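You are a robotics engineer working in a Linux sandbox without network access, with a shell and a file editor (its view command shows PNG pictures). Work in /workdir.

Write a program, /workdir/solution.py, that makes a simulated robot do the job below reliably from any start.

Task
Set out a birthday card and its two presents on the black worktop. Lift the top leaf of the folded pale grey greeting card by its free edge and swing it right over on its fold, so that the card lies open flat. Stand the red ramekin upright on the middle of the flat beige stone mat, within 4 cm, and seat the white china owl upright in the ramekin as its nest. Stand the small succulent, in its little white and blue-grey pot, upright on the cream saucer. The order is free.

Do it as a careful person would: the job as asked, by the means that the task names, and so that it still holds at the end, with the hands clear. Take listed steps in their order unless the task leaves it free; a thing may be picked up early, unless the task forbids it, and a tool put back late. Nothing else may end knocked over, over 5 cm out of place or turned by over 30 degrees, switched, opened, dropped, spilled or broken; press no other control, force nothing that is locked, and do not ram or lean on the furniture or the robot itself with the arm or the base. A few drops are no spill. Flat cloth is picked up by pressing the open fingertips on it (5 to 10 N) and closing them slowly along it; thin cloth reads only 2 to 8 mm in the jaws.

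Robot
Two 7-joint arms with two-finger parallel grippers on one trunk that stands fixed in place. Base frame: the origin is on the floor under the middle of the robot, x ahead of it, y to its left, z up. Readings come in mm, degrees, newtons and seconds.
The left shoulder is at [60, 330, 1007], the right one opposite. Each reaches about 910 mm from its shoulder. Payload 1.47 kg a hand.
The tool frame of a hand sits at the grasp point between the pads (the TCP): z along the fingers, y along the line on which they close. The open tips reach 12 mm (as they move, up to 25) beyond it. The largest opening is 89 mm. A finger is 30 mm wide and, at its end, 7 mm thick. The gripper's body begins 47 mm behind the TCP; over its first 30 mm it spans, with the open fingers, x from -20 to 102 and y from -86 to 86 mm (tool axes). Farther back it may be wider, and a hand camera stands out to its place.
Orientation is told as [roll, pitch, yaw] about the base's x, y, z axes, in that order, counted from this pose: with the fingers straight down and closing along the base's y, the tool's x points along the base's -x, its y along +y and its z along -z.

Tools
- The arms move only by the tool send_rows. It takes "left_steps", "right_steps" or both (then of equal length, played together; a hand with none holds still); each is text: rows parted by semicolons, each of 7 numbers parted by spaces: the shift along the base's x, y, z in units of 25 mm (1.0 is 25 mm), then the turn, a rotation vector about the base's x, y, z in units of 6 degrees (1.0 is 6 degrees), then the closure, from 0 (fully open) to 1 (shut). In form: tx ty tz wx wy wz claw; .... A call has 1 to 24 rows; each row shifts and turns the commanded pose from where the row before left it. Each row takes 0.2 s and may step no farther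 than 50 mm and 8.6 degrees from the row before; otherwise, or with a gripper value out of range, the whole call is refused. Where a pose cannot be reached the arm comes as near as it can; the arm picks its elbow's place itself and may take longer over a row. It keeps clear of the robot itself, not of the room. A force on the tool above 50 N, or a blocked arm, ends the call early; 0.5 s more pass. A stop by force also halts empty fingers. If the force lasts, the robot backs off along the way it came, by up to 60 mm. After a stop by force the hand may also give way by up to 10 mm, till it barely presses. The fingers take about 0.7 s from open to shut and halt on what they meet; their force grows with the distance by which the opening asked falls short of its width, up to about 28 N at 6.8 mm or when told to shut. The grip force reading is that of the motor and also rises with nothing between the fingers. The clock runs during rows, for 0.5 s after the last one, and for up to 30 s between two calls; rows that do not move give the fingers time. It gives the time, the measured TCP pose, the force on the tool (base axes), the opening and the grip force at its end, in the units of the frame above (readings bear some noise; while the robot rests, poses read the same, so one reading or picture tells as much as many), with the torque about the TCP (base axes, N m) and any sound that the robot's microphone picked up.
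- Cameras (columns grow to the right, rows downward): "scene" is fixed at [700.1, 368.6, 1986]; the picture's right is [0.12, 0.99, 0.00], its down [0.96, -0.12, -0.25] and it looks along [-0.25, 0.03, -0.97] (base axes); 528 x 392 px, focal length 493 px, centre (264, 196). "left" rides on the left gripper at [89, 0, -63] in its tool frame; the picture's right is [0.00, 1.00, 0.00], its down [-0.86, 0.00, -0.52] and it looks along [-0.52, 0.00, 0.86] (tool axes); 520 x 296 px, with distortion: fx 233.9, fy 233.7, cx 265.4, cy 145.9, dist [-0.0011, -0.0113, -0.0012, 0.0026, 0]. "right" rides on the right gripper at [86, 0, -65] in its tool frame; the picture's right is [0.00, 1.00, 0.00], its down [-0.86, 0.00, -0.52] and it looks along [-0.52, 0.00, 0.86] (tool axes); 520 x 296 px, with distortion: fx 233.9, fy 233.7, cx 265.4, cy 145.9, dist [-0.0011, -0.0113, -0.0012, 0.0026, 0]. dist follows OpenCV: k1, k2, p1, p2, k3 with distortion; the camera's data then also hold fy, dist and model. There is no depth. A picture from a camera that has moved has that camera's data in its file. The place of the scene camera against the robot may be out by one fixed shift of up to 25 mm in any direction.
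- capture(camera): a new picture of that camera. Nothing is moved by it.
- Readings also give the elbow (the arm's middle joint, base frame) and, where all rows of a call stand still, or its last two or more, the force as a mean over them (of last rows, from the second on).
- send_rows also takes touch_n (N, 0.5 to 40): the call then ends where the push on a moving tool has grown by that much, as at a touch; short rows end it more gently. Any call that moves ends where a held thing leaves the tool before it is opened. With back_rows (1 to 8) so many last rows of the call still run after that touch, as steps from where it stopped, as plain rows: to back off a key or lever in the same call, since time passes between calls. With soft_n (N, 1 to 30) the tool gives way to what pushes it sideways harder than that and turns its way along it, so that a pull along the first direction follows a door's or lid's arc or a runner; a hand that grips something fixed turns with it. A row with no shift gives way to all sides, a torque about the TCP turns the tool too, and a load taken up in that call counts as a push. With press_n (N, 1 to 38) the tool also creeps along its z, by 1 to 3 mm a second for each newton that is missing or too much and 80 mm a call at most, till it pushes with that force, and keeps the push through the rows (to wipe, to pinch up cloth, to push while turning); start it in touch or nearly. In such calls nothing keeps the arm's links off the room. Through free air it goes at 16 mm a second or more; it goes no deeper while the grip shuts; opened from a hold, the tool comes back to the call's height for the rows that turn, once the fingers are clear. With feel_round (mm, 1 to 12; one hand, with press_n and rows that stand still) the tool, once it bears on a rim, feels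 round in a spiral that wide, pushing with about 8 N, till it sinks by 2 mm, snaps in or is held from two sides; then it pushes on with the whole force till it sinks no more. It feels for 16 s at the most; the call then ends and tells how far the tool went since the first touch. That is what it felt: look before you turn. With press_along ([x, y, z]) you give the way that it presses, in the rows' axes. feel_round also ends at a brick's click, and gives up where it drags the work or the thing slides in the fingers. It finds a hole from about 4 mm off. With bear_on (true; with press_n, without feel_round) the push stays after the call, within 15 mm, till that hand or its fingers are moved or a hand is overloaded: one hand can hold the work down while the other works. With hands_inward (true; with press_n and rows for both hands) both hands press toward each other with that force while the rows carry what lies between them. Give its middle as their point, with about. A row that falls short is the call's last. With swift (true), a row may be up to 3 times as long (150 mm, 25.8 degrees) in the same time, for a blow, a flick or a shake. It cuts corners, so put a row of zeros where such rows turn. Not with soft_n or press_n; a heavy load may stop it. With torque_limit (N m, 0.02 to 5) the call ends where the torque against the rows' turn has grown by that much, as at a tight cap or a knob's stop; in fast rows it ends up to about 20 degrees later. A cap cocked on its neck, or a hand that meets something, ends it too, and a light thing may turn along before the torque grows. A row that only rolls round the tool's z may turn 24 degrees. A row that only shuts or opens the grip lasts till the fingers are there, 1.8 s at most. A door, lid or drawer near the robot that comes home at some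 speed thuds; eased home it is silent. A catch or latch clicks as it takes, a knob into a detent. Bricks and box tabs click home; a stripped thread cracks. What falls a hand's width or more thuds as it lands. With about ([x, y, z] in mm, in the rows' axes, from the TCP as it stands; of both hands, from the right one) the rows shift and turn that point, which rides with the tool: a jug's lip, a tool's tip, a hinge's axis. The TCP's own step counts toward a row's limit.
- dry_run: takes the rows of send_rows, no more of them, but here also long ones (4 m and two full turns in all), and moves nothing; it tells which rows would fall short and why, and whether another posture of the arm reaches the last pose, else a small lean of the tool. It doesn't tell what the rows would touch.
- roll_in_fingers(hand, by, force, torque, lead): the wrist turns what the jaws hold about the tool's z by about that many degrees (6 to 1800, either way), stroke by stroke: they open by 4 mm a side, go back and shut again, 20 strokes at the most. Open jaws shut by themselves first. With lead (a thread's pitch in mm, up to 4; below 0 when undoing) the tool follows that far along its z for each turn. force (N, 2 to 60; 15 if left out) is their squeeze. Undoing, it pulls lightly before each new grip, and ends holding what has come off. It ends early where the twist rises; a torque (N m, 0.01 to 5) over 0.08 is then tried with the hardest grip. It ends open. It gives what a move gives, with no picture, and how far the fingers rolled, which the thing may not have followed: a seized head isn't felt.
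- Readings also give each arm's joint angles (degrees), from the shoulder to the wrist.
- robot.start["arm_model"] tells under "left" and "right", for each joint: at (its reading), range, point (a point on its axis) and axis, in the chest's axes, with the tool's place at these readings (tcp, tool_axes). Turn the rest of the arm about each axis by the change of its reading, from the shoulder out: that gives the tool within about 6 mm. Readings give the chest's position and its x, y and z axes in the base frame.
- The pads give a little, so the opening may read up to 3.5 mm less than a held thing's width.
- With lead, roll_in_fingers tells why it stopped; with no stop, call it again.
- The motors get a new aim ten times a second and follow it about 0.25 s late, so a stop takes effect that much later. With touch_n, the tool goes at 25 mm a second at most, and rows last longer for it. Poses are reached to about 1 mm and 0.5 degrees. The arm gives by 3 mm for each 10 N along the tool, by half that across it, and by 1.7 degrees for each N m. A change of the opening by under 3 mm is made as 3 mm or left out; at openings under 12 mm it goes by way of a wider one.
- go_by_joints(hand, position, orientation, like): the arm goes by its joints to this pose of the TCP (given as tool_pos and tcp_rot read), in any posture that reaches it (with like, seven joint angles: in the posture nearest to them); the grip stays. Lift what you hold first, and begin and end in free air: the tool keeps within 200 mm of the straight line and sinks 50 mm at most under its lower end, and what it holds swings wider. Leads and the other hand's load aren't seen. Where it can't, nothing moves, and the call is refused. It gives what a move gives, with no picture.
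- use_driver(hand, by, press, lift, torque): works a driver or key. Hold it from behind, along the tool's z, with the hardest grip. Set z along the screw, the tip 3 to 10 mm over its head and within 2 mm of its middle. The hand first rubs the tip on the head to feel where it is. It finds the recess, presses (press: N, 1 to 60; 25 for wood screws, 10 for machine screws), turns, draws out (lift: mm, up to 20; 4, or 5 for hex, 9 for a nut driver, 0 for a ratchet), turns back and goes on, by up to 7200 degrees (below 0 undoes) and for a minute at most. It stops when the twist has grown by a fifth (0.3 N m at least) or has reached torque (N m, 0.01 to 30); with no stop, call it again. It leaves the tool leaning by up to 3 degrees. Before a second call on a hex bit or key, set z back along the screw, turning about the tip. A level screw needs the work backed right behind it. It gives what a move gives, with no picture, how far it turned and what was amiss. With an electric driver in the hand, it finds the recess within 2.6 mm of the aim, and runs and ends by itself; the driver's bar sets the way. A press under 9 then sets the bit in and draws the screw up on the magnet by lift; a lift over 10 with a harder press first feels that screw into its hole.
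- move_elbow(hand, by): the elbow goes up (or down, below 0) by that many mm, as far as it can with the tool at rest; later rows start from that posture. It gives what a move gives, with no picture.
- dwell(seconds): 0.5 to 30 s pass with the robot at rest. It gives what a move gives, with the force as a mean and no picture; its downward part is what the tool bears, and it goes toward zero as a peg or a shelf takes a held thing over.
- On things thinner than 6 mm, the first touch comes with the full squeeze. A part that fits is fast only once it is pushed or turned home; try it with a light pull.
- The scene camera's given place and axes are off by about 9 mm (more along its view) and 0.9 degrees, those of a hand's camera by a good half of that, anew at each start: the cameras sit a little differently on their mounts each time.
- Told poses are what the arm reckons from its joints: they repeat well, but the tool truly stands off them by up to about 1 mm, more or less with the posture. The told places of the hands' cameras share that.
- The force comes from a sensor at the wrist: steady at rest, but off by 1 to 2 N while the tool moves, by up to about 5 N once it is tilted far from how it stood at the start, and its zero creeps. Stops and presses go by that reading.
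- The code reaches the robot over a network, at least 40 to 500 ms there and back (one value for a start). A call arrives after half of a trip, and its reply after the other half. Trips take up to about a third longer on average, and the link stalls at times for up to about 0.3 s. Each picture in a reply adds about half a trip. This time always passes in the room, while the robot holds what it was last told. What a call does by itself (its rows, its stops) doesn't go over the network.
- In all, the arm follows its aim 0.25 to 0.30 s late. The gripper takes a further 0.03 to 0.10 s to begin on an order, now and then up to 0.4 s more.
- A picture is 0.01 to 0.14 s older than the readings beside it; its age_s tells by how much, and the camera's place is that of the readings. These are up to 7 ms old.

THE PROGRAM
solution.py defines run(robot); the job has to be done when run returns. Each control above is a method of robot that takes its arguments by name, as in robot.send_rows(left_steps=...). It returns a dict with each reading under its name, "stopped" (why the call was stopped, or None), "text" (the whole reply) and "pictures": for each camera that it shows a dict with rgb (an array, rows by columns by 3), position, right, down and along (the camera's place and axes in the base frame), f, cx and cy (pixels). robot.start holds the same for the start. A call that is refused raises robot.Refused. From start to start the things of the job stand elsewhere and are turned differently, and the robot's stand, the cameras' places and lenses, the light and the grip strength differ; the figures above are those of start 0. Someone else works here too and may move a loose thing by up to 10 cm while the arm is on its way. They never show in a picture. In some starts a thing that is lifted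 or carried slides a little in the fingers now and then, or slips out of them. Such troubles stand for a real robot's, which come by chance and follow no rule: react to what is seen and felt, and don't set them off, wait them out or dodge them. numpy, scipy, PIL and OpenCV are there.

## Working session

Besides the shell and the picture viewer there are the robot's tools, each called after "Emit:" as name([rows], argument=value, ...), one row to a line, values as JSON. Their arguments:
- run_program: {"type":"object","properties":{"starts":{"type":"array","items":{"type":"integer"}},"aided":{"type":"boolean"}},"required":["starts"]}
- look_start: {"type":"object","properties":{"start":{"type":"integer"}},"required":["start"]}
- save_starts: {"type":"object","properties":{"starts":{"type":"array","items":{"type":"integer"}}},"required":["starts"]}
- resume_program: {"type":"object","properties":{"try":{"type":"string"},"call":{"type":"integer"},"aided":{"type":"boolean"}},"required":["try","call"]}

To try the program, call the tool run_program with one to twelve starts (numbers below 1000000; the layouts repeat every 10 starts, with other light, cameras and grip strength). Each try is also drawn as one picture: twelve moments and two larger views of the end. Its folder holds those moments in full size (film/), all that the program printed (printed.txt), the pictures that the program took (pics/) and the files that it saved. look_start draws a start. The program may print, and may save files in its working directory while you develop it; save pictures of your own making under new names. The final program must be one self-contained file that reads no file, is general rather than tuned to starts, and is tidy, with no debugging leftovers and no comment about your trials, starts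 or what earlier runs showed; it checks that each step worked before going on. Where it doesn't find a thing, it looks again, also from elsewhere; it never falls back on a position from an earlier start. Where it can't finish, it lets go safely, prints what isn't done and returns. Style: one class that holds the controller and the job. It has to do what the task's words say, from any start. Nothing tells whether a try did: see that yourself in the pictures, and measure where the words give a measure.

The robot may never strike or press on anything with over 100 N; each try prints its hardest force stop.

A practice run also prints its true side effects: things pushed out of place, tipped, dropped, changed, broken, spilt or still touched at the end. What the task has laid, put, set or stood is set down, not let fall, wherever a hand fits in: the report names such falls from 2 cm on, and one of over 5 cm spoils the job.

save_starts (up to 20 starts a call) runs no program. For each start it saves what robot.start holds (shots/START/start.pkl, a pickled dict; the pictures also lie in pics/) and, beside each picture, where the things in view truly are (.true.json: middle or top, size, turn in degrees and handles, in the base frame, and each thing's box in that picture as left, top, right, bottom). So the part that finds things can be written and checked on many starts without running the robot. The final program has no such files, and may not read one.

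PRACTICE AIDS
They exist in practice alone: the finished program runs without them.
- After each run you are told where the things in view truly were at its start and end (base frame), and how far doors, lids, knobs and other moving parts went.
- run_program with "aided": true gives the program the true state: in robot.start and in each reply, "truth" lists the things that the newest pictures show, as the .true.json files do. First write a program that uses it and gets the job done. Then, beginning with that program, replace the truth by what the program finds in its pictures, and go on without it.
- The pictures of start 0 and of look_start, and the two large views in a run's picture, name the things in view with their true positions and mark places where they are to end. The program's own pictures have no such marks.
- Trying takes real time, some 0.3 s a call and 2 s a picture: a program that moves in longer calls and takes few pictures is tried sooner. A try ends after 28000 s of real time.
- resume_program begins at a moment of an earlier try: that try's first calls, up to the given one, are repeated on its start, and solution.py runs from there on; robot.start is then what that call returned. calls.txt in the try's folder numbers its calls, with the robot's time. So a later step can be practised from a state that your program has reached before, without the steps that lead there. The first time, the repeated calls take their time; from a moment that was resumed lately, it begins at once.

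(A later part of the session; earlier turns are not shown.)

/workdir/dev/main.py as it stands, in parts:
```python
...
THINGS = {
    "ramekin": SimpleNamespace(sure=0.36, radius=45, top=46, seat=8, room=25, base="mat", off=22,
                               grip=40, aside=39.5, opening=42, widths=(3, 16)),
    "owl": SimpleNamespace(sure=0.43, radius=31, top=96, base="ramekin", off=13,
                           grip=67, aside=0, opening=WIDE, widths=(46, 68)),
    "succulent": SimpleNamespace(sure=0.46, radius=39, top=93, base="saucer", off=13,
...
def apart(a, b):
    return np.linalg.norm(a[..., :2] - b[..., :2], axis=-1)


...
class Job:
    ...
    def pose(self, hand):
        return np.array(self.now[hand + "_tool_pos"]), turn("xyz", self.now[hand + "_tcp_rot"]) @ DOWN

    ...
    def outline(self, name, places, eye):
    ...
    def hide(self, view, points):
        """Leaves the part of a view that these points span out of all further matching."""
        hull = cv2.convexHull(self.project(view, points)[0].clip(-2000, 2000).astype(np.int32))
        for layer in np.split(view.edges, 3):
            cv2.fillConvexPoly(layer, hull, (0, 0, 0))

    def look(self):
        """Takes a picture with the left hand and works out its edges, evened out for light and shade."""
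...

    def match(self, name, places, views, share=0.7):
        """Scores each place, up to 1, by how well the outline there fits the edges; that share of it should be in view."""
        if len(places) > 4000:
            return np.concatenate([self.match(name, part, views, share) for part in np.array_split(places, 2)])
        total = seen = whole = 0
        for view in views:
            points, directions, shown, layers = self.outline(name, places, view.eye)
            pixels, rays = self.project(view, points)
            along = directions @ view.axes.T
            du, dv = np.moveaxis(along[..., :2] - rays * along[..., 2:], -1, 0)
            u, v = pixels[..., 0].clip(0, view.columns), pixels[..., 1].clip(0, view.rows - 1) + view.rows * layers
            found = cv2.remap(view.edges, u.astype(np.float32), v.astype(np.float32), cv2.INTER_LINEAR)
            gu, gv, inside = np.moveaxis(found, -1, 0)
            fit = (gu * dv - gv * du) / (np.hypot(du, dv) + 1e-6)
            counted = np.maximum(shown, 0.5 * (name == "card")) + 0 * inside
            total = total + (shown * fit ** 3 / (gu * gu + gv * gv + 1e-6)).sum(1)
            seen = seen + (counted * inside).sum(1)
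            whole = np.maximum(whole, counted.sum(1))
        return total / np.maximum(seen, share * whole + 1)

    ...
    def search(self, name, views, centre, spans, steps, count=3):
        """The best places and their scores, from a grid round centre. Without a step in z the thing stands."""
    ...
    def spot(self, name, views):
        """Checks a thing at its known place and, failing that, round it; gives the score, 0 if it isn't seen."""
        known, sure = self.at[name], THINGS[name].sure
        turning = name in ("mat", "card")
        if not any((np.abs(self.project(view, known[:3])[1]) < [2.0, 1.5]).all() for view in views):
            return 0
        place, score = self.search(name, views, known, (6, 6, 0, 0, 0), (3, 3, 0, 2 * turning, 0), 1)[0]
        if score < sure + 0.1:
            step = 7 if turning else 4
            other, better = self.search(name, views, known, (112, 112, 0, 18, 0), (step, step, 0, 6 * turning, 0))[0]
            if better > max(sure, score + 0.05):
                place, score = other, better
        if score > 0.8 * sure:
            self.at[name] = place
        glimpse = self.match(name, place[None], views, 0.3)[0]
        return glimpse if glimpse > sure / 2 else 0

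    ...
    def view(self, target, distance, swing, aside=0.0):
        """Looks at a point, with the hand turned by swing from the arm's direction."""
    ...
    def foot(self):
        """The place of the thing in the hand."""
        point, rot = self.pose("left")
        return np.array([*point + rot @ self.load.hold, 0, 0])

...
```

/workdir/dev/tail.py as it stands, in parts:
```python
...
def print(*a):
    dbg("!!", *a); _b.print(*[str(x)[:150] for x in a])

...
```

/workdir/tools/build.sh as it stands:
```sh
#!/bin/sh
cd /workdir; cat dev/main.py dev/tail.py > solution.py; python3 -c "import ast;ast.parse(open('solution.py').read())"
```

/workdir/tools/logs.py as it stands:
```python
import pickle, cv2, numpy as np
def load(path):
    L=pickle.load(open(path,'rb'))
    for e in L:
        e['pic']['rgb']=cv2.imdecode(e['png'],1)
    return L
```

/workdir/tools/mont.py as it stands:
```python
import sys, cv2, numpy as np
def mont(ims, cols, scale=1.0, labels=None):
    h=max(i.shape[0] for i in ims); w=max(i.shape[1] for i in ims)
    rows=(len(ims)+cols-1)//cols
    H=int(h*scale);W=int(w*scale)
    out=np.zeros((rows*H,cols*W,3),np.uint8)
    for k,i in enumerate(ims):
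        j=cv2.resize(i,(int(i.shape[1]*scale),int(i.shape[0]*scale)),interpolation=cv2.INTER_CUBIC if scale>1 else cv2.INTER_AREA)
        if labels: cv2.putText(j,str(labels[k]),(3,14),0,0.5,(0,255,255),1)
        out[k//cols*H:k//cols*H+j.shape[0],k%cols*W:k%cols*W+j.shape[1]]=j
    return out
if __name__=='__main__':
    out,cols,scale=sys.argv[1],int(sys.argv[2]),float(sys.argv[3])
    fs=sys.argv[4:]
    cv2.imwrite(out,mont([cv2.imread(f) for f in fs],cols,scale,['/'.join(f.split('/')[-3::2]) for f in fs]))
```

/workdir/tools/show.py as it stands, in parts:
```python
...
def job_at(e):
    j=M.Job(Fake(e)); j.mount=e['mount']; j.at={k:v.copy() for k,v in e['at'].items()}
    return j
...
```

Emit:
run_program(starts=[61,62,63,65,66,67], aided=true)

```text
start 61: the program ran to its end; ended at 361 s after 195 calls; force stops 0; side effects: none; picture: runs/013_start61/film.png
truly, at the start (base frame, mm): greeting card back leaf middle [400.0, 145.0, 951.0], turned to 31.9 degrees (shut 0.0, open 180.0); ramekin middle [398.0, 358.0, 933.0], turned 103.0 degrees; stone plant mat middle [532.0, 660.0, 914.0], turned -159.0 degrees; white china owl middle [533.0, 457.0, 958.0], turned -88.0 degrees; ramekin top [398.0, 358.0, 918.0], turned 103.0 degrees; small succulent middle [544.0, 308.0, 956.0], turned -143.0 degrees; saucer top [617.0, -29.0, 916.0], turned 58.0 degrees; greeting card middle [400.0, 157.0, 910.0], turned 0.0 degrees; saucer middle [617.0, -29.0, 920.0], turned 58.0 degrees; front left hob knob middle [360.0, -255.0, 862.0], turned to 0.0 degrees (shut 0.0, open -270.0)
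truly, at the end (base frame, mm): greeting card back leaf middle [408.0, 0.0, 910.0], turned to 180.0 degrees (shut 0.0, open 180.0); ramekin middle [534.0, 658.0, 941.0], turned 123.0 degrees; stone plant mat middle [532.0, 660.0, 914.0], turned -159.0 degrees; white china owl middle [535.0, 664.0, 974.0], turned -10.0 degrees; ramekin top [534.0, 658.0, 926.0], turned 123.0 degrees; small succulent middle [617.0, -29.0, 963.0], turned -173.0 degrees; saucer top [617.0, -29.0, 916.0], turned 58.0 degrees; scone middle [688.0, -368.0, 985.0]; greeting card middle [400.0, 148.0, 910.0], turned 3.0 degrees; scone middle [729.0, -396.0, 1024.0]; rear left hob knob middle [360.0, -325.0, 862.0], turned to 0.0 degrees (shut 0.0, open -270.0); scone middle [743.0, -433.0, 1064.0]; rear right hob knob middle [360.0, -395.0, 862.0], turned to 0.0 degrees (shut 0.0, open -270.0); front left hob knob middle [360.0, -255.0, 862.0], turned to 0.0 degrees (shut 0.0, open -270.0); front right hob knob middle [360.0, -465.0, 862.0], turned to 0.0 degrees (shut 0.0, open -270.0); scone middle [728.0, -436.0, 985.0]
truly, parts that move: greeting card back leaf turns from 0 (shut) to 180 (open) degrees: 31.9 at the start, 31.9 to 180 on the way, 180 at the end; front left hob knob turns from 0 (shut) to -270 (open) degrees: 0 at the start, 0 to 0 on the way, 0 at the end; rear left hob knob turns from 0 (shut) to -270 (open) degrees: 0 at the start, 0 to 0 on the way, 0 at the end; rear right hob knob turns from 0 (shut) to -270 (open) degrees: 0 at the start, 0 to 0 on the way, 0 at the end; front right hob knob turns from 0 (shut) to -270 (open) degrees: 0 at the start, 0 to 0 on the way, 0 at the end; left unit top drawer slides from 0 (shut) to 420 (open) mm: 0 at the start, 0 to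 0 on the way, 0 at the end; star lamp button slides from 0 (shut) to 4 (open) mm: -0 at the start, -0 to -0 on the way, -0 at the end; left unit middle drawer slides from 0 (shut) to 420 (open) mm: 0 at the start, 0 to 0 on the way, 0 at the end
Trouble: the owl is no longer where it was
All done.

start 62: the program ran to its end; ended at 355 s after 191 calls; force stops 0; side effects: none; picture: runs/013_start62/film.png
truly, at the start (base frame, mm): greeting card back leaf middle [400.0, 145.0, 951.0], turned to 31.9 degrees (shut 0.0, open 180.0); ramekin middle [476.0, 407.0, 933.0], turned -150.0 degrees; stone plant mat middle [552.0, 748.0, 914.0], turned 148.0 degrees; white china owl middle [613.0, 456.0, 958.0], turned -79.0 degrees; ramekin top [476.0, 407.0, 918.0], turned -150.0 degrees; small succulent middle [636.0, 343.0, 956.0], turned -139.0 degrees; saucer top [649.0, 63.0, 916.0], turned 18.0 degrees; greeting card middle [400.0, 157.0, 910.0], turned 0.0 degrees; saucer middle [649.0, 63.0, 920.0], turned 18.0 degrees; two-tone candle jar middle [777.0, 511.0, 965.0], turned -90.0 degrees; front left hob knob middle [360.0, -255.0, 862.0], turned to 0.0 degrees (shut 0.0, open -270.0)
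truly, at the end (base frame, mm): greeting card back leaf middle [395.0, -2.0, 910.0], turned to 180.0 degrees (shut 0.0, open 180.0); ramekin middle [553.0, 747.0, 941.0], turned -111.0 degrees; stone plant mat middle [552.0, 748.0, 914.0], turned 148.0 degrees; white china owl middle [550.0, 746.0, 974.0], turned -61.0 degrees; small succulent middle [649.0, 65.0, 963.0], turned -164.0 degrees; scone middle [688.0, -368.0, 985.0]; scone middle [729.0, -396.0, 1024.0]; greeting card middle [398.0, 146.0, 910.0], turned -1.0 degrees; rear left hob knob middle [360.0, -325.0, 862.0], turned to 0.0 degrees (shut 0.0, open -270.0); scone middle [743.0, -433.0, 1064.0]; rear right hob knob middle [360.0, -395.0, 862.0], turned to 0.0 degrees (shut 0.0, open -270.0); front left hob knob middle [360.0, -255.0, 862.0], turned to 0.0 degrees (shut 0.0, open -270.0); front right hob knob middle [360.0, -465.0, 862.0], turned to 0.0 degrees (shut 0.0, open -270.0); scone middle [728.0, -436.0, 985.0]; grey butter dish cover middle [765.0, -258.0, 1010.0], turned -88.0 degrees; scone middle [754.0, -474.0, 1024.0]
truly, parts that move: greeting card back leaf turns from 0 (shut) to 180 (open) degrees: 31.9 at the start, 31.7 to 180 on the way, 180 at the end; front left hob knob turns from 0 (shut) to -270 (open) degrees: 0 at the start, 0 to 0 on the way, 0 at the end; rear left hob knob turns from 0 (shut) to -270 (open) degrees: 0 at the start, 0 to 0 on the way, 0 at the end; rear right hob knob turns from 0 (shut) to -270 (open) degrees: 0 at the start, 0 to 0 on the way, 0 at the end; front right hob knob turns from 0 (shut) to -270 (open) degrees: 0 at the start, 0 to 0 on the way, 0 at the end; left unit top drawer slides from 0 (shut) to 420 (open) mm: 0 at the start,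 0 to 0 on the way, 0 at the end; star lamp button slides from 0 (shut) to 4 (open) mm: -0 at the start, -0 to -0 on the way, -0 at the end; left unit middle drawer slides from 0 (shut) to 420 (open) mm: 0 at the start, 0 to 0 on the way, 0 at the end
Trouble: the fingers touched something on their way round the ramekin
All done.

start 63: the program ran to its end; ended at 484 s after 268 calls; force stops 0; side effects: none; picture: runs/013_start63/film.png
truly, at the start (base frame, mm): greeting card back leaf middle [350.0, 145.0, 951.0], turned to 31.9 degrees (shut 0.0, open 180.0); ramekin middle [326.0, 316.0, 933.0], turned 58.0 degrees; stone plant mat middle [464.0, 651.0, 914.0], turned 103.0 degrees; white china owl middle [631.0, 456.0, 958.0], turned -5.0 degrees; ramekin top [326.0, 316.0, 918.0], turned 58.0 degrees; small succulent middle [522.0, 316.0, 956.0], turned -113.0 degrees; saucer top [627.0, -34.0, 916.0], turned -95.0 degrees; scone middle [638.0, -368.0, 985.0]; scone middle [679.0, -396.0, 1024.0]; scone middle [693.0, -433.0, 1064.0]; scone middle [678.0, -436.0, 985.0]; greeting card middle [350.0, 157.0, 910.0], turned 0.0 degrees; grey butter dish cover middle [715.0, -258.0, 1010.0], turned -88.0 degrees; scone middle [704.0, -474.0, 1024.0]; scone middle [718.0, -370.0, 985.0]; rear left hob knob middle [310.0, -325.0, 862.0], turned to 0.0 degrees (shut 0.0, open -270.0)
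truly, at the end (base frame, mm): greeting card back leaf middle [350.0, 0.0, 910.0], turned to 180.0 degrees (shut 0.0, open 180.0); ramekin middle [463.0, 651.0, 941.0], turned 87.0 degrees; stone plant mat middle [464.0, 651.0, 914.0], turned 103.0 degrees; white china owl middle [553.0, 398.0, 958.0], turned -1.0 degrees; ramekin top [463.0, 651.0, 926.0], turned 87.0 degrees; small succulent middle [627.0, -34.0, 963.0], turned -99.0 degrees; saucer top [627.0, -34.0, 916.0], turned -95.0 degrees; scone middle [638.0, -368.0, 985.0]; scone middle [679.0, -396.0, 1024.0]; scone middle [693.0, -433.0, 1064.0]; scone middle [678.0, -436.0, 985.0]; grey butter dish cover middle [715.0, -258.0, 1010.0], turned -88.0 degrees; scone middle [704.0, -474.0, 1024.0]; greeting card middle [349.0, 149.0, 910.0], turned 0.0 degrees; scone middle [718.0, -370.0, 985.0]; rear left hob knob middle [310.0, -325.0, 862.0], turned to 0.0 degrees (shut 0.0, open -270.0)
truly, parts that move: greeting card back leaf turns from 0 (shut) to 180 (open) degrees: 31.9 at the start, 31.9 to 180 on the way, 180 at the end; rear left hob knob turns from 0 (shut) to -270 (open) degrees: 0 at the start, 0 to 0 on the way, 0 at the end; left unit top drawer slides from 0 (shut) to 420 (open) mm: 0 at the start, 0 to 0 on the way, 0 at the end; star lamp button slides from 0 (shut) to 4 (open) mm: -0 at the start, -0 to -0 on the way, -0 at the end; front left hob knob turns from 0 (shut) to -270 (open) degrees: 0 at the start, 0 to 0 on the way, 0 at the end; rear right hob knob turns from 0 (shut) to -270 (open) degrees: 0 at the start, 0 to 0 on the way, 0 at the end; front right hob knob turns from 0 (shut) to -270 (open) degrees: 0 at the start, 0 to 0 on the way, 0 at the end
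Trouble: the owl is no longer where it was
Trouble: the owl slid in the fingers
Trouble: the owl slid in the fingers
Trouble: the owl slid in the fingers
Trouble: the owl slid in the fingers
Trouble: the owl slid in the fingers
Not done: the owl in the ramekin

start 65: the program ran to its end; ended at 302 s after 169 calls; force stops 0; side effects: none; picture: runs/013_start65/film.png
truly, at the start (base frame, mm): greeting card back leaf middle [400.0, 245.0, 951.0], turned to 31.9 degrees (shut 0.0, open 180.0); ramekin middle [426.0, 489.0, 933.0], turned -63.0 degrees; stone plant mat middle [341.0, 723.0, 914.0], turned 77.0 degrees; white china owl middle [616.0, 523.0, 958.0], turned -104.0 degrees; ramekin top [426.0, 489.0, 918.0], turned -63.0 degrees; small succulent middle [669.0, 416.0, 956.0], turned -179.0 degrees; saucer top [657.0, 211.0, 916.0], turned -172.0 degrees; greeting card middle [400.0, 257.0, 910.0], turned 0.0 degrees; front left hob knob middle [360.0, -155.0, 862.0], turned to 0.0 degrees (shut 0.0, open -270.0); rear left hob knob middle [360.0, -225.0, 862.0], turned to 0.0 degrees (shut 0.0, open -270.0); saucer middle [657.0, 211.0, 920.0], turned -172.0 degrees
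truly, at the end (base frame, mm): ramekin middle [342.0, 722.0, 941.0], turned -62.0 degrees; stone plant mat middle [341.0, 723.0, 914.0], turned 77.0 degrees; white china owl middle [342.0, 724.0, 974.0], turned -99.0 degrees; small succulent middle [657.0, 212.0, 963.0], turned 162.0 degrees; greeting card middle [403.0, 244.0, 910.0], turned 0.0 degrees; scone middle [743.0, -333.0, 1064.0]; scone middle [688.0, -268.0, 985.0]; scone middle [729.0, -296.0, 1024.0]; rear right hob knob middle [360.0, -295.0, 862.0], turned to 0.0 degrees (shut 0.0, open -270.0); front right hob knob middle [360.0, -365.0, 862.0], turned to 0.0 degrees (shut 0.0, open -270.0); scone middle [728.0, -336.0, 985.0]; rear left hob knob middle [360.0, -225.0, 862.0], turned to 0.0 degrees (shut 0.0, open -270.0); scone middle [754.0, -374.0, 1024.0]; top left oven knob middle [360.0, -455.0, 862.0], turned to 0.0 degrees (shut 0.0, open 270.0); scone middle [732.0, -415.0, 985.0]; saucer middle [657.0, 211.0, 920.0], turned -172.0 degrees
truly, parts that move: greeting card back leaf turns from 0 (shut) to 180 (open) degrees: 31.9 at the start, 31.9 to 180 on the way, 180 at the end; front left hob knob turns from 0 (shut) to -270 (open) degrees: 0 at the start, 0 to 0 on the way, 0 at the end; rear left hob knob turns from 0 (shut) to -270 (open) degrees: 0 at the start, 0 to 0 on the way, 0 at the end; rear right hob knob turns from 0 (shut) to -270 (open) degrees: 0 at the start, 0 to 0 on the way, 0 at the end; front right hob knob turns from 0 (shut) to -270 (open) degrees: 0 at the start, 0 to 0 on the way, 0 at the end; top left oven knob turns from 0 (shut) to 270 (open) degrees: 0 at the start, 0 to 0 on the way, 0 at the end; left unit top drawer slides from 0 (shut) to 420 (open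) mm: 0 at the start, 0 to 0 on the way, 0 at the end; star lamp button slides from 0 (shut) to 4 (open) mm: -0 at the start, -0 to -0 on the way, -0 at the end
All done.

start 66: the program ran to its end; ended at 326 s after 172 calls; force stops 0; side effects: none; picture: runs/013_start66/film.png
truly, at the start (base frame, mm): greeting card back leaf middle [450.0, 195.0, 951.0], turned to 31.9 degrees (shut 0.0, open 180.0); ramekin middle [433.0, 464.0, 933.0], turned -164.0 degrees; stone plant mat middle [342.0, 651.0, 914.0], turned -159.0 degrees; white china owl middle [558.0, 452.0, 958.0], turned 159.0 degrees; ramekin top [433.0, 464.0, 918.0], turned -164.0 degrees; small succulent middle [704.0, 395.0, 956.0], turned 90.0 degrees; saucer top [661.0, 237.0, 916.0], turned 34.0 degrees; greeting card middle [450.0, 207.0, 910.0], turned 0.0 degrees; front left hob knob middle [410.0, -205.0, 862.0], turned to 0.0 degrees (shut 0.0, open -270.0)
truly, at the end (base frame, mm): greeting card back leaf middle [446.0, 55.0, 910.0], turned to 180.0 degrees (shut 0.0, open 180.0); ramekin middle [340.0, 648.0, 941.0], turned -159.0 degrees; stone plant mat middle [342.0, 651.0, 914.0], turned -159.0 degrees; white china owl middle [340.0, 649.0, 974.0], turned 169.0 degrees; small succulent middle [659.0, 236.0, 963.0], turned 74.0 degrees; greeting card middle [451.0, 203.0, 910.0], turned -2.0 degrees; rear right hob knob middle [410.0, -345.0, 862.0], turned to 0.0 degrees (shut 0.0, open -270.0); rear left hob knob middle [410.0, -275.0, 862.0], turned to 0.0 degrees (shut 0.0, open -270.0); front right hob knob middle [410.0, -415.0, 862.0], turned to 0.0 degrees (shut 0.0, open -270.0); front left hob knob middle [410.0, -205.0, 862.0],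 turned to 0.0 degrees (shut 0.0, open -270.0); scone middle [738.0, -318.0, 985.0]; saucer middle [661.0, 237.0, 920.0], turned 34.0 degrees; top left oven knob middle [410.0, -505.0, 862.0], turned to 0.0 degrees (shut 0.0, open 270.0); scone middle [779.0, -346.0, 1024.0]; scone middle [793.0, -383.0, 1064.0]; scone middle [778.0, -386.0, 985.0]
truly, parts that move: greeting card back leaf turns from 0 (shut) to 180 (open) degrees: 31.9 at the start, 31.9 to 180 on the way, 180 at the end; front left hob knob turns from 0 (shut) to -270 (open) degrees: 0 at the start, 0 to 0 on the way, 0 at the end; rear right hob knob turns from 0 (shut) to -270 (open) degrees: 0 at the start, 0 to 0 on the way, 0 at the end; rear left hob knob turns from 0 (shut) to -270 (open) degrees: 0 at the start, 0 to 0 on the way, 0 at the end; front right hob knob turns from 0 (shut) to -270 (open) degrees: 0 at the start, 0 to 0 on the way, 0 at the end; top left oven knob turns from 0 (shut) to 270 (open) degrees: 0 at the start, 0 to 0 on the way, 0 at the end; left unit top drawer slides from 0 (shut) to 420 (open) mm: 0 at the start, 0 to 0 on the way, 0 at the end; bottom left oven knob turns from 0 (shut) to 270 (open) degrees: 0 at the start, 0 to 0 on the way, 0 at the end
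All done.

start 67: the program ran to its end; ended at 296 s after 179 calls; force stops 0; side effects: none; picture: runs/013_start67/film.png
truly, at the start (base frame, mm): greeting card back leaf middle [450.0, 145.0, 951.0], turned to 31.9 degrees (shut 0.0, open 180.0); ramekin middle [474.0, 419.0, 933.0], turned -47.0 degrees; stone plant mat middle [479.0, 677.0, 914.0], turned -150.0 degrees; white china owl middle [633.0, 412.0, 958.0], turned -78.0 degrees; ramekin top [474.0, 419.0, 918.0], turned -47.0 degrees; small succulent middle [720.0, 246.0, 956.0], turned -108.0 degrees; saucer top [643.0, 27.0, 916.0], turned 62.0 degrees; greeting card middle [450.0, 157.0, 910.0], turned 0.0 degrees; saucer middle [643.0, 27.0, 920.0], turned 62.0 degrees; front left hob knob middle [410.0, -255.0, 862.0], turned to 0.0 degrees (shut 0.0, open -270.0); two-tone candle jar middle [827.0, 511.0, 965.0], turned -90.0 degrees
truly, at the end (base frame, mm): greeting card back leaf middle [448.0, 1.0, 910.0], turned to 180.0 degrees (shut 0.0, open 180.0); ramekin middle [479.0, 676.0, 941.0], turned -10.0 degrees; stone plant mat middle [479.0, 677.0, 914.0], turned -150.0 degrees; white china owl middle [478.0, 677.0, 974.0], turned -61.0 degrees; ramekin top [479.0, 676.0, 926.0], turned -10.0 degrees; small succulent middle [643.0, 27.0, 963.0], turned -133.0 degrees; saucer top [642.0, 25.0, 916.0], turned 62.0 degrees; rear left hob knob middle [410.0, -325.0, 862.0], turned to 0.0 degrees (shut 0.0, open -270.0); greeting card middle [454.0, 149.0, 910.0], turned -2.0 degrees; rear right hob knob middle [410.0, -395.0, 862.0], turned to 0.0 degrees (shut 0.0, open -270.0); front left hob knob middle [410.0, -255.0, 862.0], turned to 0.0 degrees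 (shut 0.0, open -270.0); front right hob knob middle [410.0, -465.0, 862.0], turned to 0.0 degrees (shut 0.0, open -270.0); scone middle [738.0, -368.0, 985.0]; scone middle [779.0, -396.0, 1024.0]; scone middle [793.0, -433.0, 1064.0]; top left oven knob middle [410.0, -555.0, 862.0], turned to 0.0 degrees (shut 0.0, open 270.0)
truly, parts that move: greeting card back leaf turns from 0 (shut) to 180 (open) degrees: 31.9 at the start, 31.9 to 180 on the way, 180 at the end; front left hob knob turns from 0 (shut) to -270 (open) degrees: 0 at the start, 0 to 0 on the way, 0 at the end; rear left hob knob turns from 0 (shut) to -270 (open) degrees: 0 at the start, 0 to 0 on the way, 0 at the end; rear right hob knob turns from 0 (shut) to -270 (open) degrees: 0 at the start, 0 to 0 on the way, 0 at the end; front right hob knob turns from 0 (shut) to -270 (open) degrees: 0 at the start, 0 to 0 on the way, 0 at the end; top left oven knob turns from 0 (shut) to 270 (open) degrees: 0 at the start, 0 to 0 on the way, 0 at the end; left unit top drawer slides from 0 (shut) to 420 (open) mm: 0 at the start, 0 to 0 on the way, 0 at the end; star lamp button slides from 0 (shut) to 4 (open) mm: -0 at the start, -0 to -0 on the way, -0 at the end
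Trouble: the fingers touched something on their way round the ramekin
All done.
```

```bash
cd /workdir; for r in 61 62 63 65 66 67; do echo == $r; grep "!!\|^mount\|END" runs/013_start$r/dbg.txt | grep -v "pinch right" | cut -c1-170; done; echo; awk '/^grasp owl/{p++} p==2' runs/013_start63/dbg.txt | grep -v " 0.0 err" | cut -c1-140 | head -30
```

```text
== 61
mount [2.43, 0.77, 0.26, 0.15, -0.28, 0.02] err [-0.6  0.5  0. ]
!! MOVED owl [533.0, 457.0, 958.0] -88.0 -> [557.0, 383.0, 958.0] -85.0 t 127.0 tcp [532.7, 458.5, 977.0]
    spot owl 0.63 err [-0.2  2.   0. ] !! JUMP 0.2s
!! Trouble: the owl is no longer where it was
    load owl slid 0 h 31 err [-0.8 -2.6  6.6] !! BIG tilt 5 w 55.7 F [0.2, 0.0, -1.0]
    load owl slid 0 h 72 err [-0.5 -2.1  6.1] !! BIG tilt 5 w 55.7 F [0.2, 0.3, -1.3]
    load owl slid 0 h 72 err [ 0.5 -2.6  7.2] !! BIG tilt 5 w 55.7 F [0.6, -0.4, -0.7]
    lower owl 7.6 err [-0.2 -2.   6.6] !! BIG F [0.1, 0.2, 0.7]
!! MOVED card [399.0, 154.0, 927.0] 1.0 -> [400.0, 148.0, 910.0] 2.0 t 282.2 tcp [399.2, 165.5, 1036.0]
!! All done.
END t 361.2 pictures 77 cpu 55
== 62
mount [-0.13, 2.21, 4.11, 0.07, 0.09, -0.09] err [-0.2  0.3  0. ]
!! MOVED ramekin [476.0, 407.0, 933.0] -150.0 -> [422.0, 403.0, 933.0] -148.0 t 75.0 tcp [467.3, 369.4, 979.6]
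!! Trouble: the fingers touched something on their way round the ramekin
    spot ramekin 0.66 err [ 0.4 -0.2  0. ] !! JUMP 0.5s
    spot owl 0.49 err [7.1 3.  0. ] !! BIG  0.2s
!! MOVED card [400.0, 152.0, 938.0] -2.0 -> [400.0, 145.0, 910.0] 0.0 t 272.9 tcp [400.8, 164.5, 1036.7]
!! All done.
END t 355.3 pictures 75 cpu 49
== 63
mount [-2.9, -0.74, 2.63, 0.14, -0.52, -0.05] err [-1.7  1.3  0. ]
!! MOVED owl [631.0, 456.0, 958.0] -5.0 -> [553.0, 399.0, 958.0] -5.0 t 129.5 tcp [630.7, 455.3, 975.4]
    spot owl 0.0 err [76.9 56.3  0. ] !! BIG  0.2s
!! Trouble: the owl is no longer where it was
    spot owl 0.66 err [0.4 0.8 0. ] !! JUMP 0.6s
    load owl slid 21.0 h 80 err [ -0.5   0.2 -20.9] !! BIG tilt 1 w 56.4 F [-0.1, -0.1, -1.7]
!! Trouble: the owl slid in the fingers
    load owl slid 21.0 h 80 err [ -0.5   0.2 -20.9] !! BIG tilt 1 w 56.4 F [-0.1, -0.1, -1.7]
    lower owl -inf err [ -0.4   0.1 -21.7] !! BIG F [-0.3, -0.1, -1.8]
    load owl slid 18.0 h 88 err [ -0.3  -0.7 -18. ] !! BIG tilt 1 w 55.4 F [-0.3, 0.1, -2.0]
!! Trouble: the owl slid in the fingers
    load owl slid 18.0 h 88 err [ -0.3  -0.7 -19. ] !! BIG tilt 1 w 55.4 F [-0.3, 0.1, -2.0]
    lower owl -inf err [  0.1  -0.6 -18.7] !! BIG F [-0.3, 0.0, -1.6]
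    load owl slid 18.0 h 93 err [ -0.6  -0.6 -18.1] !! BIG tilt 1 w 55.4 F [-0.4, -0.1, -1.9]
!! Trouble: the owl slid in the fingers
    load owl slid 18.0 h 93 err [ -0.6  -0.6 -18.1] !! BIG tilt 1 w 55.4 F [-0.4, -0.1, -1.9]
    lower owl -inf err [ -0.6  -0.9 -18.5] !! BIG F [-0.5, -0.1, -2.0]
    load owl slid 16.5 h 90 err [  0.4  -0.5 -16.1] !! BIG tilt 0 w 55.4 F [-0.4, 0.0, -2.2]
!! Trouble: the owl slid in the fingers
    load owl slid 16.5 h 90 err [  0.4  -0.5 -16.1] !! BIG tilt 0 w 55.4 F [-0.4, 0.0, -2.2]
    lower owl -inf err [  0.5  -0.2 -16.4] !! BIG F [-0.3, -0.1, -1.8]
    load owl slid 16.5 h 91 err [  0.1  -0.6 -16.3] !! BIG tilt 0 w 55.4 F [0.0, 0.0, -1.9]
!! Trouble: the owl slid in the fingers
    load owl slid 16.5 h 91 err [  0.1  -0.6 -17.3] !! BIG tilt 0 w 55.4 F [0.0, 0.0, -1.9]
    lower owl -inf err [ -0.3  -1.1 -16.6] !! BIG F [-0.1, -0.2, -1.7]
!! MOVED card [349.0, 156.0, 920.0] 1.0 -> [348.0, 148.0, 910.0] 0.0 t 427.0 tcp [348.5, 164.9, 1034.7]
!! Not done: the owl in the ramekin
END t 484.1 pictures 103 cpu 61
== 65
    cand ramekin [([426.0, 472.0], 0.24), ([704.0, 396.0], 0.22), ([696.0, 418.0], 0.2)] err [  0.5 -16.6   0. ] !! BIG
    spot ramekin 0.53 err [-6.8 -8.8  0. ] !! BIG  0.0s
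mount [5.85, 1.45, 12.33, 0.34, -0.73, -0.08] err [ 1.  -0.6  0. ]
    load ramekin slid 0 h 30 err [0.8 0.  7.1] !! BIG tilt 4 w 7.5 F [-0.2, -0.3, -2.1]
    lower ramekin 9.9 err [0.3 0.  6.9] !! BIG F [-0.1, -0.4, -1.8]
!! MOVED card [401.0, 254.0, 930.0] 0.0 -> [400.0, 248.0, 910.0] 0.0 t 228.3 tcp [401.6, 262.3, 1035.6]
!! All done.
END t 301.7 pictures 66 cpu 52
== 66
mount [0.41, -1.68, -1.24, 0.27, -0.2, -0.78] err [ 0.2 -0.5  0. ]
!! All done.
END t 325.9 pictures 70 cpu 55
== 67
mount [-1.16, 1.1, -4.56, 0.11, 0.32, -0.08] err [ 0.5 -0.3  0. ]
!! MOVED ramekin [474.0, 419.0, 933.0] -47.0 -> [490.0, 352.0, 933.0] -52.0 t 70.9 tcp [466.7, 380.3, 980.1]
!! Trouble: the fingers touched something on their way round the ramekin
    spot ramekin 0.65 err [-0.8 -0.4  0. ] !! JUMP 0.5s
    load ramekin slid 0 h 30 err [-0.2  0.3  6.1] !! BIG tilt 4 w 7.6 F [0.8, 0.6, -1.7]
    load ramekin slid 0 h 30 err [-0.1  0.   6.6] !! BIG tilt 4 w 7.6 F [0.2, 0.4, -1.2]
    load ramekin slid 0 h 30 err [ 0.  -0.5  6.3] !! BIG tilt 4 w 7.6 F [0.7, 0.2, -2.0]
    load ramekin slid 0 h 30 err [0.3 0.1 6.9] !! BIG tilt 4 w 7.6 F [0.2, 0.2, -2.0]
!! All done.
END t 295.9 pictures 71 cpu 47

grasp owl (0, 0) [  7.7 125.6 -77. ] [ 16.6 101.3  -1.4]
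#33 t=150.9 confirm<pick<put<attempt [ 552.   398.9 1081.8] j3 -3.9
    spot owl 0.45 err [-1.2  0.4  0. ]  0.2s
#34 t=156.5 confirm<pick<put<attempt [551.1 399.5 976.8] j3 -4.0
    spot owl 0.49 err [-2.2 -0.3  0. ]  0.2s
#35 t=161.6 watch_load<watch_load<carry<put [ 550.6  399.9 1078.5] j3 -4.2
    load owl slid 21.0 h 80 err [ -0.5   0.2 -20.9] !! BIG tilt 1 w 56.4 F [-0.1, -0.1, -1.7]
!! Trouble: the owl slid in the fingers
#36 t=161.6 watch_load<watch_load<set_down<let_go [ 550.6  399.9 1078.5] j3 -4.2
    load owl slid 21.0 h 80 err [ -0.5   0.2 -20.9] !! BIG tilt 1 w 56.4 F [-0.1, -0.1, -1.7]
    lower owl -inf err [ -0.4   0.1 -21.7] !! BIG F [-0.3, -0.1, -1.8]
#37 t=177.3 survey<overview<attempt<run [ 353.4  256.8 1287.7] j3 8.5
#38 t=179.6 survey<overview<attempt<run [ 341.2  443.9 1286.6] j3 -7.3
#39 t=181.8 survey<overview<attempt<run [ 220.8  586.4 1287.4] j3 -20.6
    spot mat 0.59 err [-3.3 -2.8  0. ]  0.5s
    spot saucer 0.86 err [-1.  -0.4  0. ]  0.0s
    spot ramekin 0.57 err [-0.  -0.9  0. ]  0.1s
    spot succulent 0.71 err [0.7 0.2 0.5]  0.0s
    spot owl 0.65 err [-0.5  0.8  0. ]  0.1s
    spot card 0.62 err [ 1.  -0.2  0.   0.   0.1]  0.0s
#40 t=185.3 view<inspect<find<put [ 440.1  642.3 1121.9] j3 -20.1
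    spot ramekin 0.59 err [-1.  -0.5  0. ]  0.0s
#41 t=188.0 view<inspect<find<put [ 529.4  403.1 1141.4] j3 -4.5
    spot owl 0.55 err [-2.9  0.2  0. ]  0.0s
```

```bash
cd /workdir; for r in 61 62 63 65 66 67; do echo == $r; grep "^card\|pinch\|MOVED card" runs/013_start$r/dbg.txt | cut -c1-110; done; python3 tools/show.py runs/013_start63 33 34 35 44 45 46
```

```text
== 61
card [399.9  82.8 910.   -0.1  33. ] shift [0. 0. 0.]
    pinch left 0.3 err [3.1 1.9 0.  1.8 0.6] [1.2, -20.0, -12.5, 145.5, 54.7, 75.1, 146.3]
!! MOVED card [399.0, 154.0, 927.0] 1.0 -> [400.0, 148.0, 910.0] 2.0 t 282.2 tcp [399.2, 165.5, 1036.0]
card [403.2  74.9 910.    2.4  49.2] shift [0. 0. 0.]
    pinch left 0.3 err [1.3 0.7 0.  0.5 0.4] [-1.4, -27.3, 3.6, 141.4, 46.0, 69.3, 166.9]
card [404.1  73.  910.    3.2  56.8] shift [0. 0. 0.]
    pinch right 0.3 err [ -0.8   1.4   0.    0.4 -32.8] !! BIG [46.7, 8.3, 4.6, 91.8, -0.8, 80.0, -131.8]
card [404.3  75.1 910.    3.1 179.2] shift [0. 0. 0.]
== 62
card [400.2  84.1 910.    0.1  32.5] shift [0. 0. 0.]
    pinch left 0.4 err [-0.4  2.4  0.  -1.4  0.8] [-7.8, -19.7, -4.5, 146.0, 57.4, 77.1, 144.9]
!! MOVED card [400.0, 152.0, 938.0] -2.0 -> [400.0, 145.0, 910.0] 0.0 t 272.9 tcp [400.8, 164.5, 1036.7]
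card [399.5  71.6 910.   -0.5  48. ] shift [0. 0. 0.]
    pinch left 0.4 err [-1.1  1.2  0.  -1.4  0.4] [-5.8, -25.9, 6.9, 140.6, 48.2, 71.4, 162.8]
card [395.2  71.6 910.   -1.1  56.8] shift [0. 0. 0.]
    pinch right 0.4 err [ -0.6   1.7   0.   -0.1 -33. ] !! BIG [46.8, 6.7, 5.0, 94.0, -0.7, 79.3, -126.9]
card [396.6  73.6 910.   -1.1 178.8] shift [0. 0. 0.]
== 63
card [349.6  82.8 910.    0.2  33.5] shift [0. 0. 0.]
    pinch left 0.3 err [-0.8  0.9  0.   0.2  0.4] [-1.7, -29.3, -11.1, 152.3, 50.9, 77.9, 148.0]
!! MOVED card [349.0, 156.0, 920.0] 1.0 -> [348.0, 148.0, 910.0] 0.0 t 427.0 tcp [348.5, 164.9, 1034.7]
card [348.3  74.2 910.    0.4  50. ] shift [0. 0. 0.]
    pinch right 0.3 err [ -1.4   0.5   0.    0.1 -40.4] !! BIG [48.7, 1.1, 7.3, 100.6, 0.0, 77.9, -123.9]
card [348.8  75.3 910.    0.1 179. ] shift [0. 0. 0.]
== 65
card [401.2 181.8 910.    0.1  33.5] shift [0. 0. 0.]
    pinch left 0.3 err [ 1.6 -1.2  0.  -0.1  0.6] [-14.7, -10.6, -12.8, 135.2, 46.0, 89.0, 137.9]
!! MOVED card [401.0, 254.0, 930.0] 0.0 -> [400.0, 248.0, 910.0] 0.0 t 228.3 tcp [401.6, 262.3, 1035.6]
card [401.4 173.8 910.   -0.1  49.5] shift [0. 0. 0.]
    pinch left 0.3 err [ 1.9 -1.1  0.  -0.2  0.1] [-10.5, -22.4, -3.7, 135.8, 38.3, 80.4, 155.1]
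card [402.9 173.8 910.    0.   57.5] shift [0. 0. 0.]
    pinch right 0.3 err [  0.6  -1.    0.   -0.2 -32.8] !! BIG [49.9, 23.5, 12.1, 72.4, -9.3, 82.0, -117.9]
card [403.7 170.9 910.   -0.2 179.8] shift [0. 0. 0.]
== 66
card [449.8 133.8 910.    0.   33. ] shift [0. 0. 0.]
    pinch left 0.4 err [-1.1  1.4  0.  -1.8  1.1] [-23.1, -7.0, 4.5, 133.1, 55.0, 82.8, 141.6]
card [445.2 128.9 910.   -2.1  50.8] shift [0. 0. 0.]
    pinch right 0.4 err [ -1.   -0.6   0.   -0.1 -39.2] !! BIG [45.0, 24.3, 8.6, 70.0, -3.5, 86.0, -124.4]
card [447.6 130.2 910.   -2.5 178.5] shift [0. 0. 0.]
== 67
card [450.1  83.4 910.    0.   32.5] shift [0. 0. 0.]
    pinch left 0.4 err [-0.1  0.2  0.  -1.1  0.6] [-3.9, -10.2, -6.4, 137.2, 58.8, 75.4, 145.0]
card [448.8  77.5 910.   -1.6  50. ] shift [0. 0. 0.]
    pinch right 0.4 err [ -1.    0.3   0.   -0.3 -40. ] !! BIG [46.2, 14.9, 1.6, 83.4, -0.4, 81.7, -130.3]
card [450.8  76.1 910.   -2.4 179.5] shift [0. 0. 0.]
```

View /workdir/view/a.png

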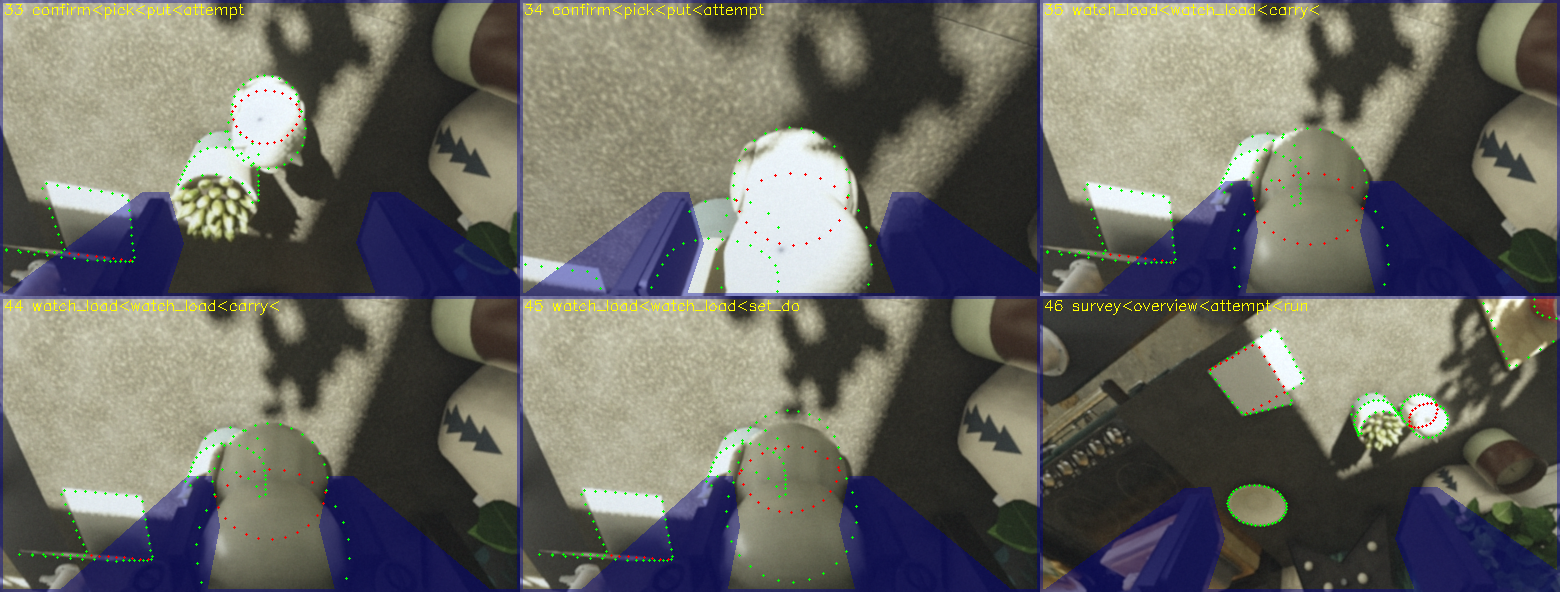

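```bash
cd /workdir; python3 - <<'EOF'
s=open('dev/main.py').read()
def rep(a,b,n=1):
    global s
    assert s.count(a)==n,(a,s.count(a))
    s=s.replace(a,b)
rep('''    def match(self, name, places, views, share=0.7):
        """Scores each place, up to 1, by how well the outline there fits the edges; that share of it should be in view."""
''','''    def match(self, name, places, views, lenient=False):
        """Scores each place, up to 1, by how well the thing's outline there fits the edges in the views.

        Leniently, less of the outline need be in view, and stretches of it may be shaded against a sunlit ground.
        """
''')
rep('[self.match(name, part, views, share) for part','[self.match(name, part, views, lenient) for part')
rep('''            total = total + (shown * fit ** 3 / (gu * gu + gv * gv + 1e-6)).sum(1)
''','''            stretches = np.add.reduceat(shown * fit ** 3 / (gu * gu + gv * gv + 1e-6), range(0, fit.shape[1], 5), axis=1)
            total = total + (np.abs(stretches) if lenient else stretches).sum(1)
''')
rep('np.maximum(seen, share * whole + 1)','np.maximum(seen, (0.3 if lenient else 0.7) * whole + 1)')
rep('self.match(name, place[None], views, 0.3)[0]','self.match(name, place[None], views, lenient=True)[0]')
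open('dev/main.py','w').write(s)
EOF
cat > tools/ev2.py <<'EOF'
import sys,glob; sys.path.insert(0,'/workdir/tools')
from show import *
import collections
def true(e,n):
    t=e['truth']
    if n=='card':
        l=t['leaf']; return np.array([*l['pivot'][:2],910,np.degrees(np.arctan2(l['axis'][1],l['axis'][0])),l['now']])
    z=t[n]['centre'][2]-dict(ramekin=23,owl=48,succulent=46.5,mat=4).get(n,0)
    return np.array([*t[n]['centre'][:2],910 if n=='saucer' else z,t[n]['yaw'] if n=='mat' else 0,0])
def entries(pats):
    for f in sorted(sum((glob.glob('/workdir/runs/'+p+'/log.pkl') for p in pats),[])):
        for i,e in enumerate(load(f)):
            if e['mount'] is None: e['mount']=np.zeros(6)
            if e['truth']: yield f.split('/')[-2],i,e
EOF
python3 - <<'EOF'
import sys; sys.path.insert(0,'/workdir/tools')
from ev2 import *
rows=collections.defaultdict(list)
for r,i,e in entries(['010_*','013_*']):
    if not e['load'] or 'carry' not in e['tag']: continue
    j=job_at(e); v=j.look(); n,hold=e['load']; pt,rot=j.pose('left'); foot=np.array([*pt+rot@hold,0,0])
    ts=foot[2]-true(e,n)[2]
    sl=np.arange(-3,46,1.5); out=[]
    for len_ in (False,True):
        sc=j.match(n,foot-np.outer(sl,[0,0,1,0,0]),[v],len_)
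        k=sc.argmax(); near=np.abs(sl-ts)<3.5; far=np.abs(sl-ts)>9
        out+= [sl[k]-ts, sc[near].max(), sc[far].max()]
    rows[n].append(out)
    if abs(out[3])>4 or out[4]-out[5]<0.1 or ts>4: print(r,i,n,round(ts,1),np.round(out,2))
for n,a in rows.items():
    a=np.array(a); print(n,len(a),'signed err',np.abs(a[:,0]).max(),'min margin',(a[:,1]-a[:,2]).min().round(2),'lenient err',np.abs(a[:,3]).max(),(a[:,4]-a[:,5]).min().round(2), 'min true',a[:,4].min().round(2),'max false',a[:,5].max().round(2))
EOF
```

```text
010_start54 98 owl -0.1 [6.1  0.41 0.32 4.6  0.69 0.5 ]
010_start54 99 owl -0.6 [5.09 0.34 0.28 5.09 0.53 0.42]
010_start54 100 owl 0.0 [4.5  0.37 0.28 4.5  0.61 0.38]
010_start60 108 succulent -0.5 [ 2.    0.41 -0.01  2.    0.47  0.45]
013_start61 36 owl -0.2 [6.2  0.15 0.13 7.7  0.28 0.28]
013_start61 37 owl 2.1 [0.9  0.26 0.24 0.9  0.37 0.28]
013_start61 38 owl 2.3 [ 5.2   0.18  0.17 -5.3   0.29  0.2 ]
013_start61 39 owl 6.6 [0.9  0.24 0.16 2.4  0.34 0.22]
013_start61 40 owl 6.1 [-0.1   0.22  0.2  -0.1   0.29  0.28]
013_start61 41 owl 7.2 [1.8  0.22 0.1  1.8  0.3  0.16]
013_start61 53 succulent 0.2 [1.3  0.5  0.47 1.3  0.58 0.5 ]
013_start62 21 ramekin -1.4 [-1.56  0.09 -0.05  1.44  0.31  0.3 ]
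013_start62 22 ramekin -1.0 [ 1.03  0.19 -0.01 -1.97  0.32  0.29]
013_start62 23 ramekin -2.0 [2.   0.25 0.08 2.   0.35 0.3 ]
013_start62 24 ramekin -0.9 [0.86 0.31 0.06 0.86 0.37 0.3 ]
013_start62 25 ramekin -1.1 [1.140e+00 3.400e-01 4.000e-02 4.464e+01 3.900e-01 4.000e-01]
013_start63 16 ramekin 7.0 [3.49 0.41 0.16 3.49 0.51 0.31]
013_start63 35 owl 0.1 [20.9  -0.11  0.06 16.4   0.23  0.3 ]
013_start65 19 ramekin 7.1 [-2.58  0.34  0.17 -2.58  0.39  0.26]
013_start65 29 owl 2.9 [3.09 0.39 0.25 4.59 0.6  0.38]
013_start65 30 owl 3.1 [2.89 0.43 0.26 4.39 0.66 0.36]
013_start65 31 owl 3.4 [2.59 0.42 0.22 4.09 0.65 0.3 ]
013_start67 21 ramekin 5.2 [-2.21  0.45  0.1  -2.21  0.56  0.27]
013_start67 22 ramekin 5.5 [-2.53  0.45  0.11 -2.53  0.55  0.27]
013_start67 23 ramekin 6.1 [-3.06  0.46  0.15 -3.06  0.54  0.29]
013_start67 24 ramekin 5.9 [-2.87  0.46  0.08 -2.87  0.52  0.28]
013_start67 25 ramekin 6.6 [-3.55  0.42  0.15 -3.55  0.48  0.25]
013_start67 26 ramekin 6.3 [-3.27  0.45  0.16 -3.27  0.52  0.28]
013_start67 27 ramekin 6.9 [-3.89  0.43  0.16 -3.89  0.49  0.25]
013_start67 52 succulent 32.7 [-1.21  0.68  0.39 -1.21  0.68  0.39]
ramekin 83 signed err 3.9705246633777733 min margin 0.14 lenient err 44.63984766429064 -0.0 min true 0.31 max false 0.4
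owl 41 signed err 20.901592968700015 min margin -0.21 lenient err 16.401592968700015 -0.06 min true 0.23 max false 0.5
succulent 37 signed err 3.0928798229550694 min margin 0.02 lenient err 3.0928798229550694 0.02 min true 0.47 max false 0.52
```

```bash
cd /workdir; grep -n -A14 "^#51 " runs/013_start67/dbg.txt | cut -c1-150; python3 - <<'EOF'
import sys; sys.path.insert(0,'/workdir/tools')
from ev2 import *
rng=np.random.default_rng(0)
T=collections.defaultdict(list); F=collections.defaultdict(list)
for r,i,e in entries(['010_*','013_*']):
    if not e['mount'].any(): continue
    tag=e['tag']; j=job_at(e)
    pt,rot=j.pose('left')
    if tag.startswith('confirm<pick'):
        n=min(('ramekin','owl','succulent'),key=lambda n:M.apart(e['at'][n],pt)+ (0 if n!='ramekin' else -30)*(e['state']['left_grip_width']<50)+100*((n=='ramekin')!=(e['state']['left_grip_width']<50))); kind='pick'
    elif tag.startswith('confirm'): n='card'; kind='confirm'
    elif e['load'] and 'carry' in tag:
        n=M.THINGS[e['load'][0]].base; kind='under'
        if M.apart(pt+rot@e['load'][1],e['at'][n])>8: continue
    elif 'inspect' in tag and e['truth']['owl']['centre'][2]>970 and M.apart(pt,e['at']['owl'])<90: n='owl'; kind='nest'
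    else: continue
    v=j.look()
    if e['load']: j.hide(v,j.outline(e['load'][0],np.array([[*pt+rot@e['load'][1],0,0]]),v.eye)[0][0])
    p=true(e,n); turning=n in('mat','card')
    def both(p):
        pl,s=j.search(n,[v],p,(6,6,0,0,0),(3,3,0,2*turning,0),1)[0]
        return s,j.match(n,pl[None],[v],True)[0]
    if M.apart(p,e['at'][n])>20: F[kind,n].append(both(e['at'][n])); continue
    T[kind,n].append((*both(p),r[-2:]+':'+str(i)))
    for k in range(4):
        a=rng.uniform(0,6.28); d=rng.uniform(40,100); F[kind,n].append(both(p+[d*np.cos(a),d*np.sin(a),0,0,0]))
for k in T:
    t=np.array([x[:2] for x in T[k]]); f=np.array(F[k])
    print(k,len(t),'signed true min',t[:,0].min().round(2),'false 90/max',np.percentile(f[:,0],[90,100]).round(2),'| lenient true min',np.sort(t[:,1])[:3].round(2),T[k][t[:,1].argmin()][2],'false',np.percentile(f[:,1],[50,90,100]).round(2))
EOF
```

```text
165:#51 t=201.9 watch_load<watch_load<carry<put [720.4 199.4 993.8] j3 2.1
166-    load succulent slid 0 h 31 err [ 1.1 -0.6  0.6] tilt 0 w 77.5 F [0.3, -0.4, -2.7]
167-    spot saucer 0.9 err [-2.9  0.8  0. ]  0.0s
168-#52 t=204.6 watch_load<watch_load<carry<put [688.  129.3 999.9] j3 4.0
169-    load succulent slid 31.5 h 6 err [ 0.6 -0.9  1.2] tilt 0 w 76.8 F [0.5, 0.4, -2.3]
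170-    spot saucer 0.86 err [1.1 0.4 0. ]  0.0s
171-#53 t=207.1 watch_load<watch_load<carry<put [ 642.2   27.1 1032.6] j3 6.8
172-    load succulent slid 31.5 h 38 err [ 0.1 -1.7  1.9] tilt 0 w 76.8 F [0.2, 0.4, -2.5]
173-    spot saucer 0.9 err [ 0.3 -0.8  0. ]  0.0s
174-    lower succulent 1.8 err [ 0.6 -1.8  1.3] F [-0.1, 0.4, -1.3]
175-#54 t=214.0 view<inspect<find<put [ 606.6   65.3 1136.9] j3 4.9
176-    spot succulent 0.67 err [ 0.  -0.7 -0.5]  0.0s
177-#55 t=216.7 survey<overview<attempt<run [ 353.4  256.9 1287.1] j3 -0.4
178-#56 t=218.8 survey<overview<attempt<run [ 341.1  444.  1287.9] j3 -13.6
179-#57 t=220.7 survey<overview<attempt<run [ 220.9  586.9 1287. ] j3 -21.6
('pick', 'ramekin') 42 signed true min 0.49 false 90/max [0.1  0.18] | lenient true min [0.49 0.51 0.53] 61:14 false [0.09 0.16 0.31]
('under', 'mat') 20 signed true min 0.26 false 90/max [0.25 0.35] | lenient true min [0.57 0.57 0.57] 54:22 false [0.08 0.38 0.69]
('pick', 'owl') 26 signed true min 0.42 false 90/max [0.2  0.37] | lenient true min [0.42 0.43 0.43] 63:60 false [0.13 0.26 0.4 ]
('under', 'ramekin') 7 signed true min 0.63 false 90/max [0.09 0.11] | lenient true min [0.65 0.68 0.68] 66:40 false [0.08 0.13 0.3 ]
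('pick', 'succulent') 16 signed true min 0.44 false 90/max [0.13 0.23] | lenient true min [0.51 0.59 0.61] 66:49 false [0.11 0.23 0.31]
('under', 'saucer') 9 signed true min 0.66 false 90/max [0.1  0.13] | lenient true min [0.73 0.76 0.77] 63:85 false [0.08 0.2  0.3 ]
('confirm', 'card') 48 signed true min 0.35 false 90/max [0.28 0.4 ] | lenient true min [0.41 0.46 0.47] 65:51 false [0.13 0.31 0.49]
('nest', 'owl') 5 signed true min 0.44 false 90/max [0.15 0.28] | lenient true min [0.44 0.49 0.49] 66:41 false [0.11 0.22 0.28]
```

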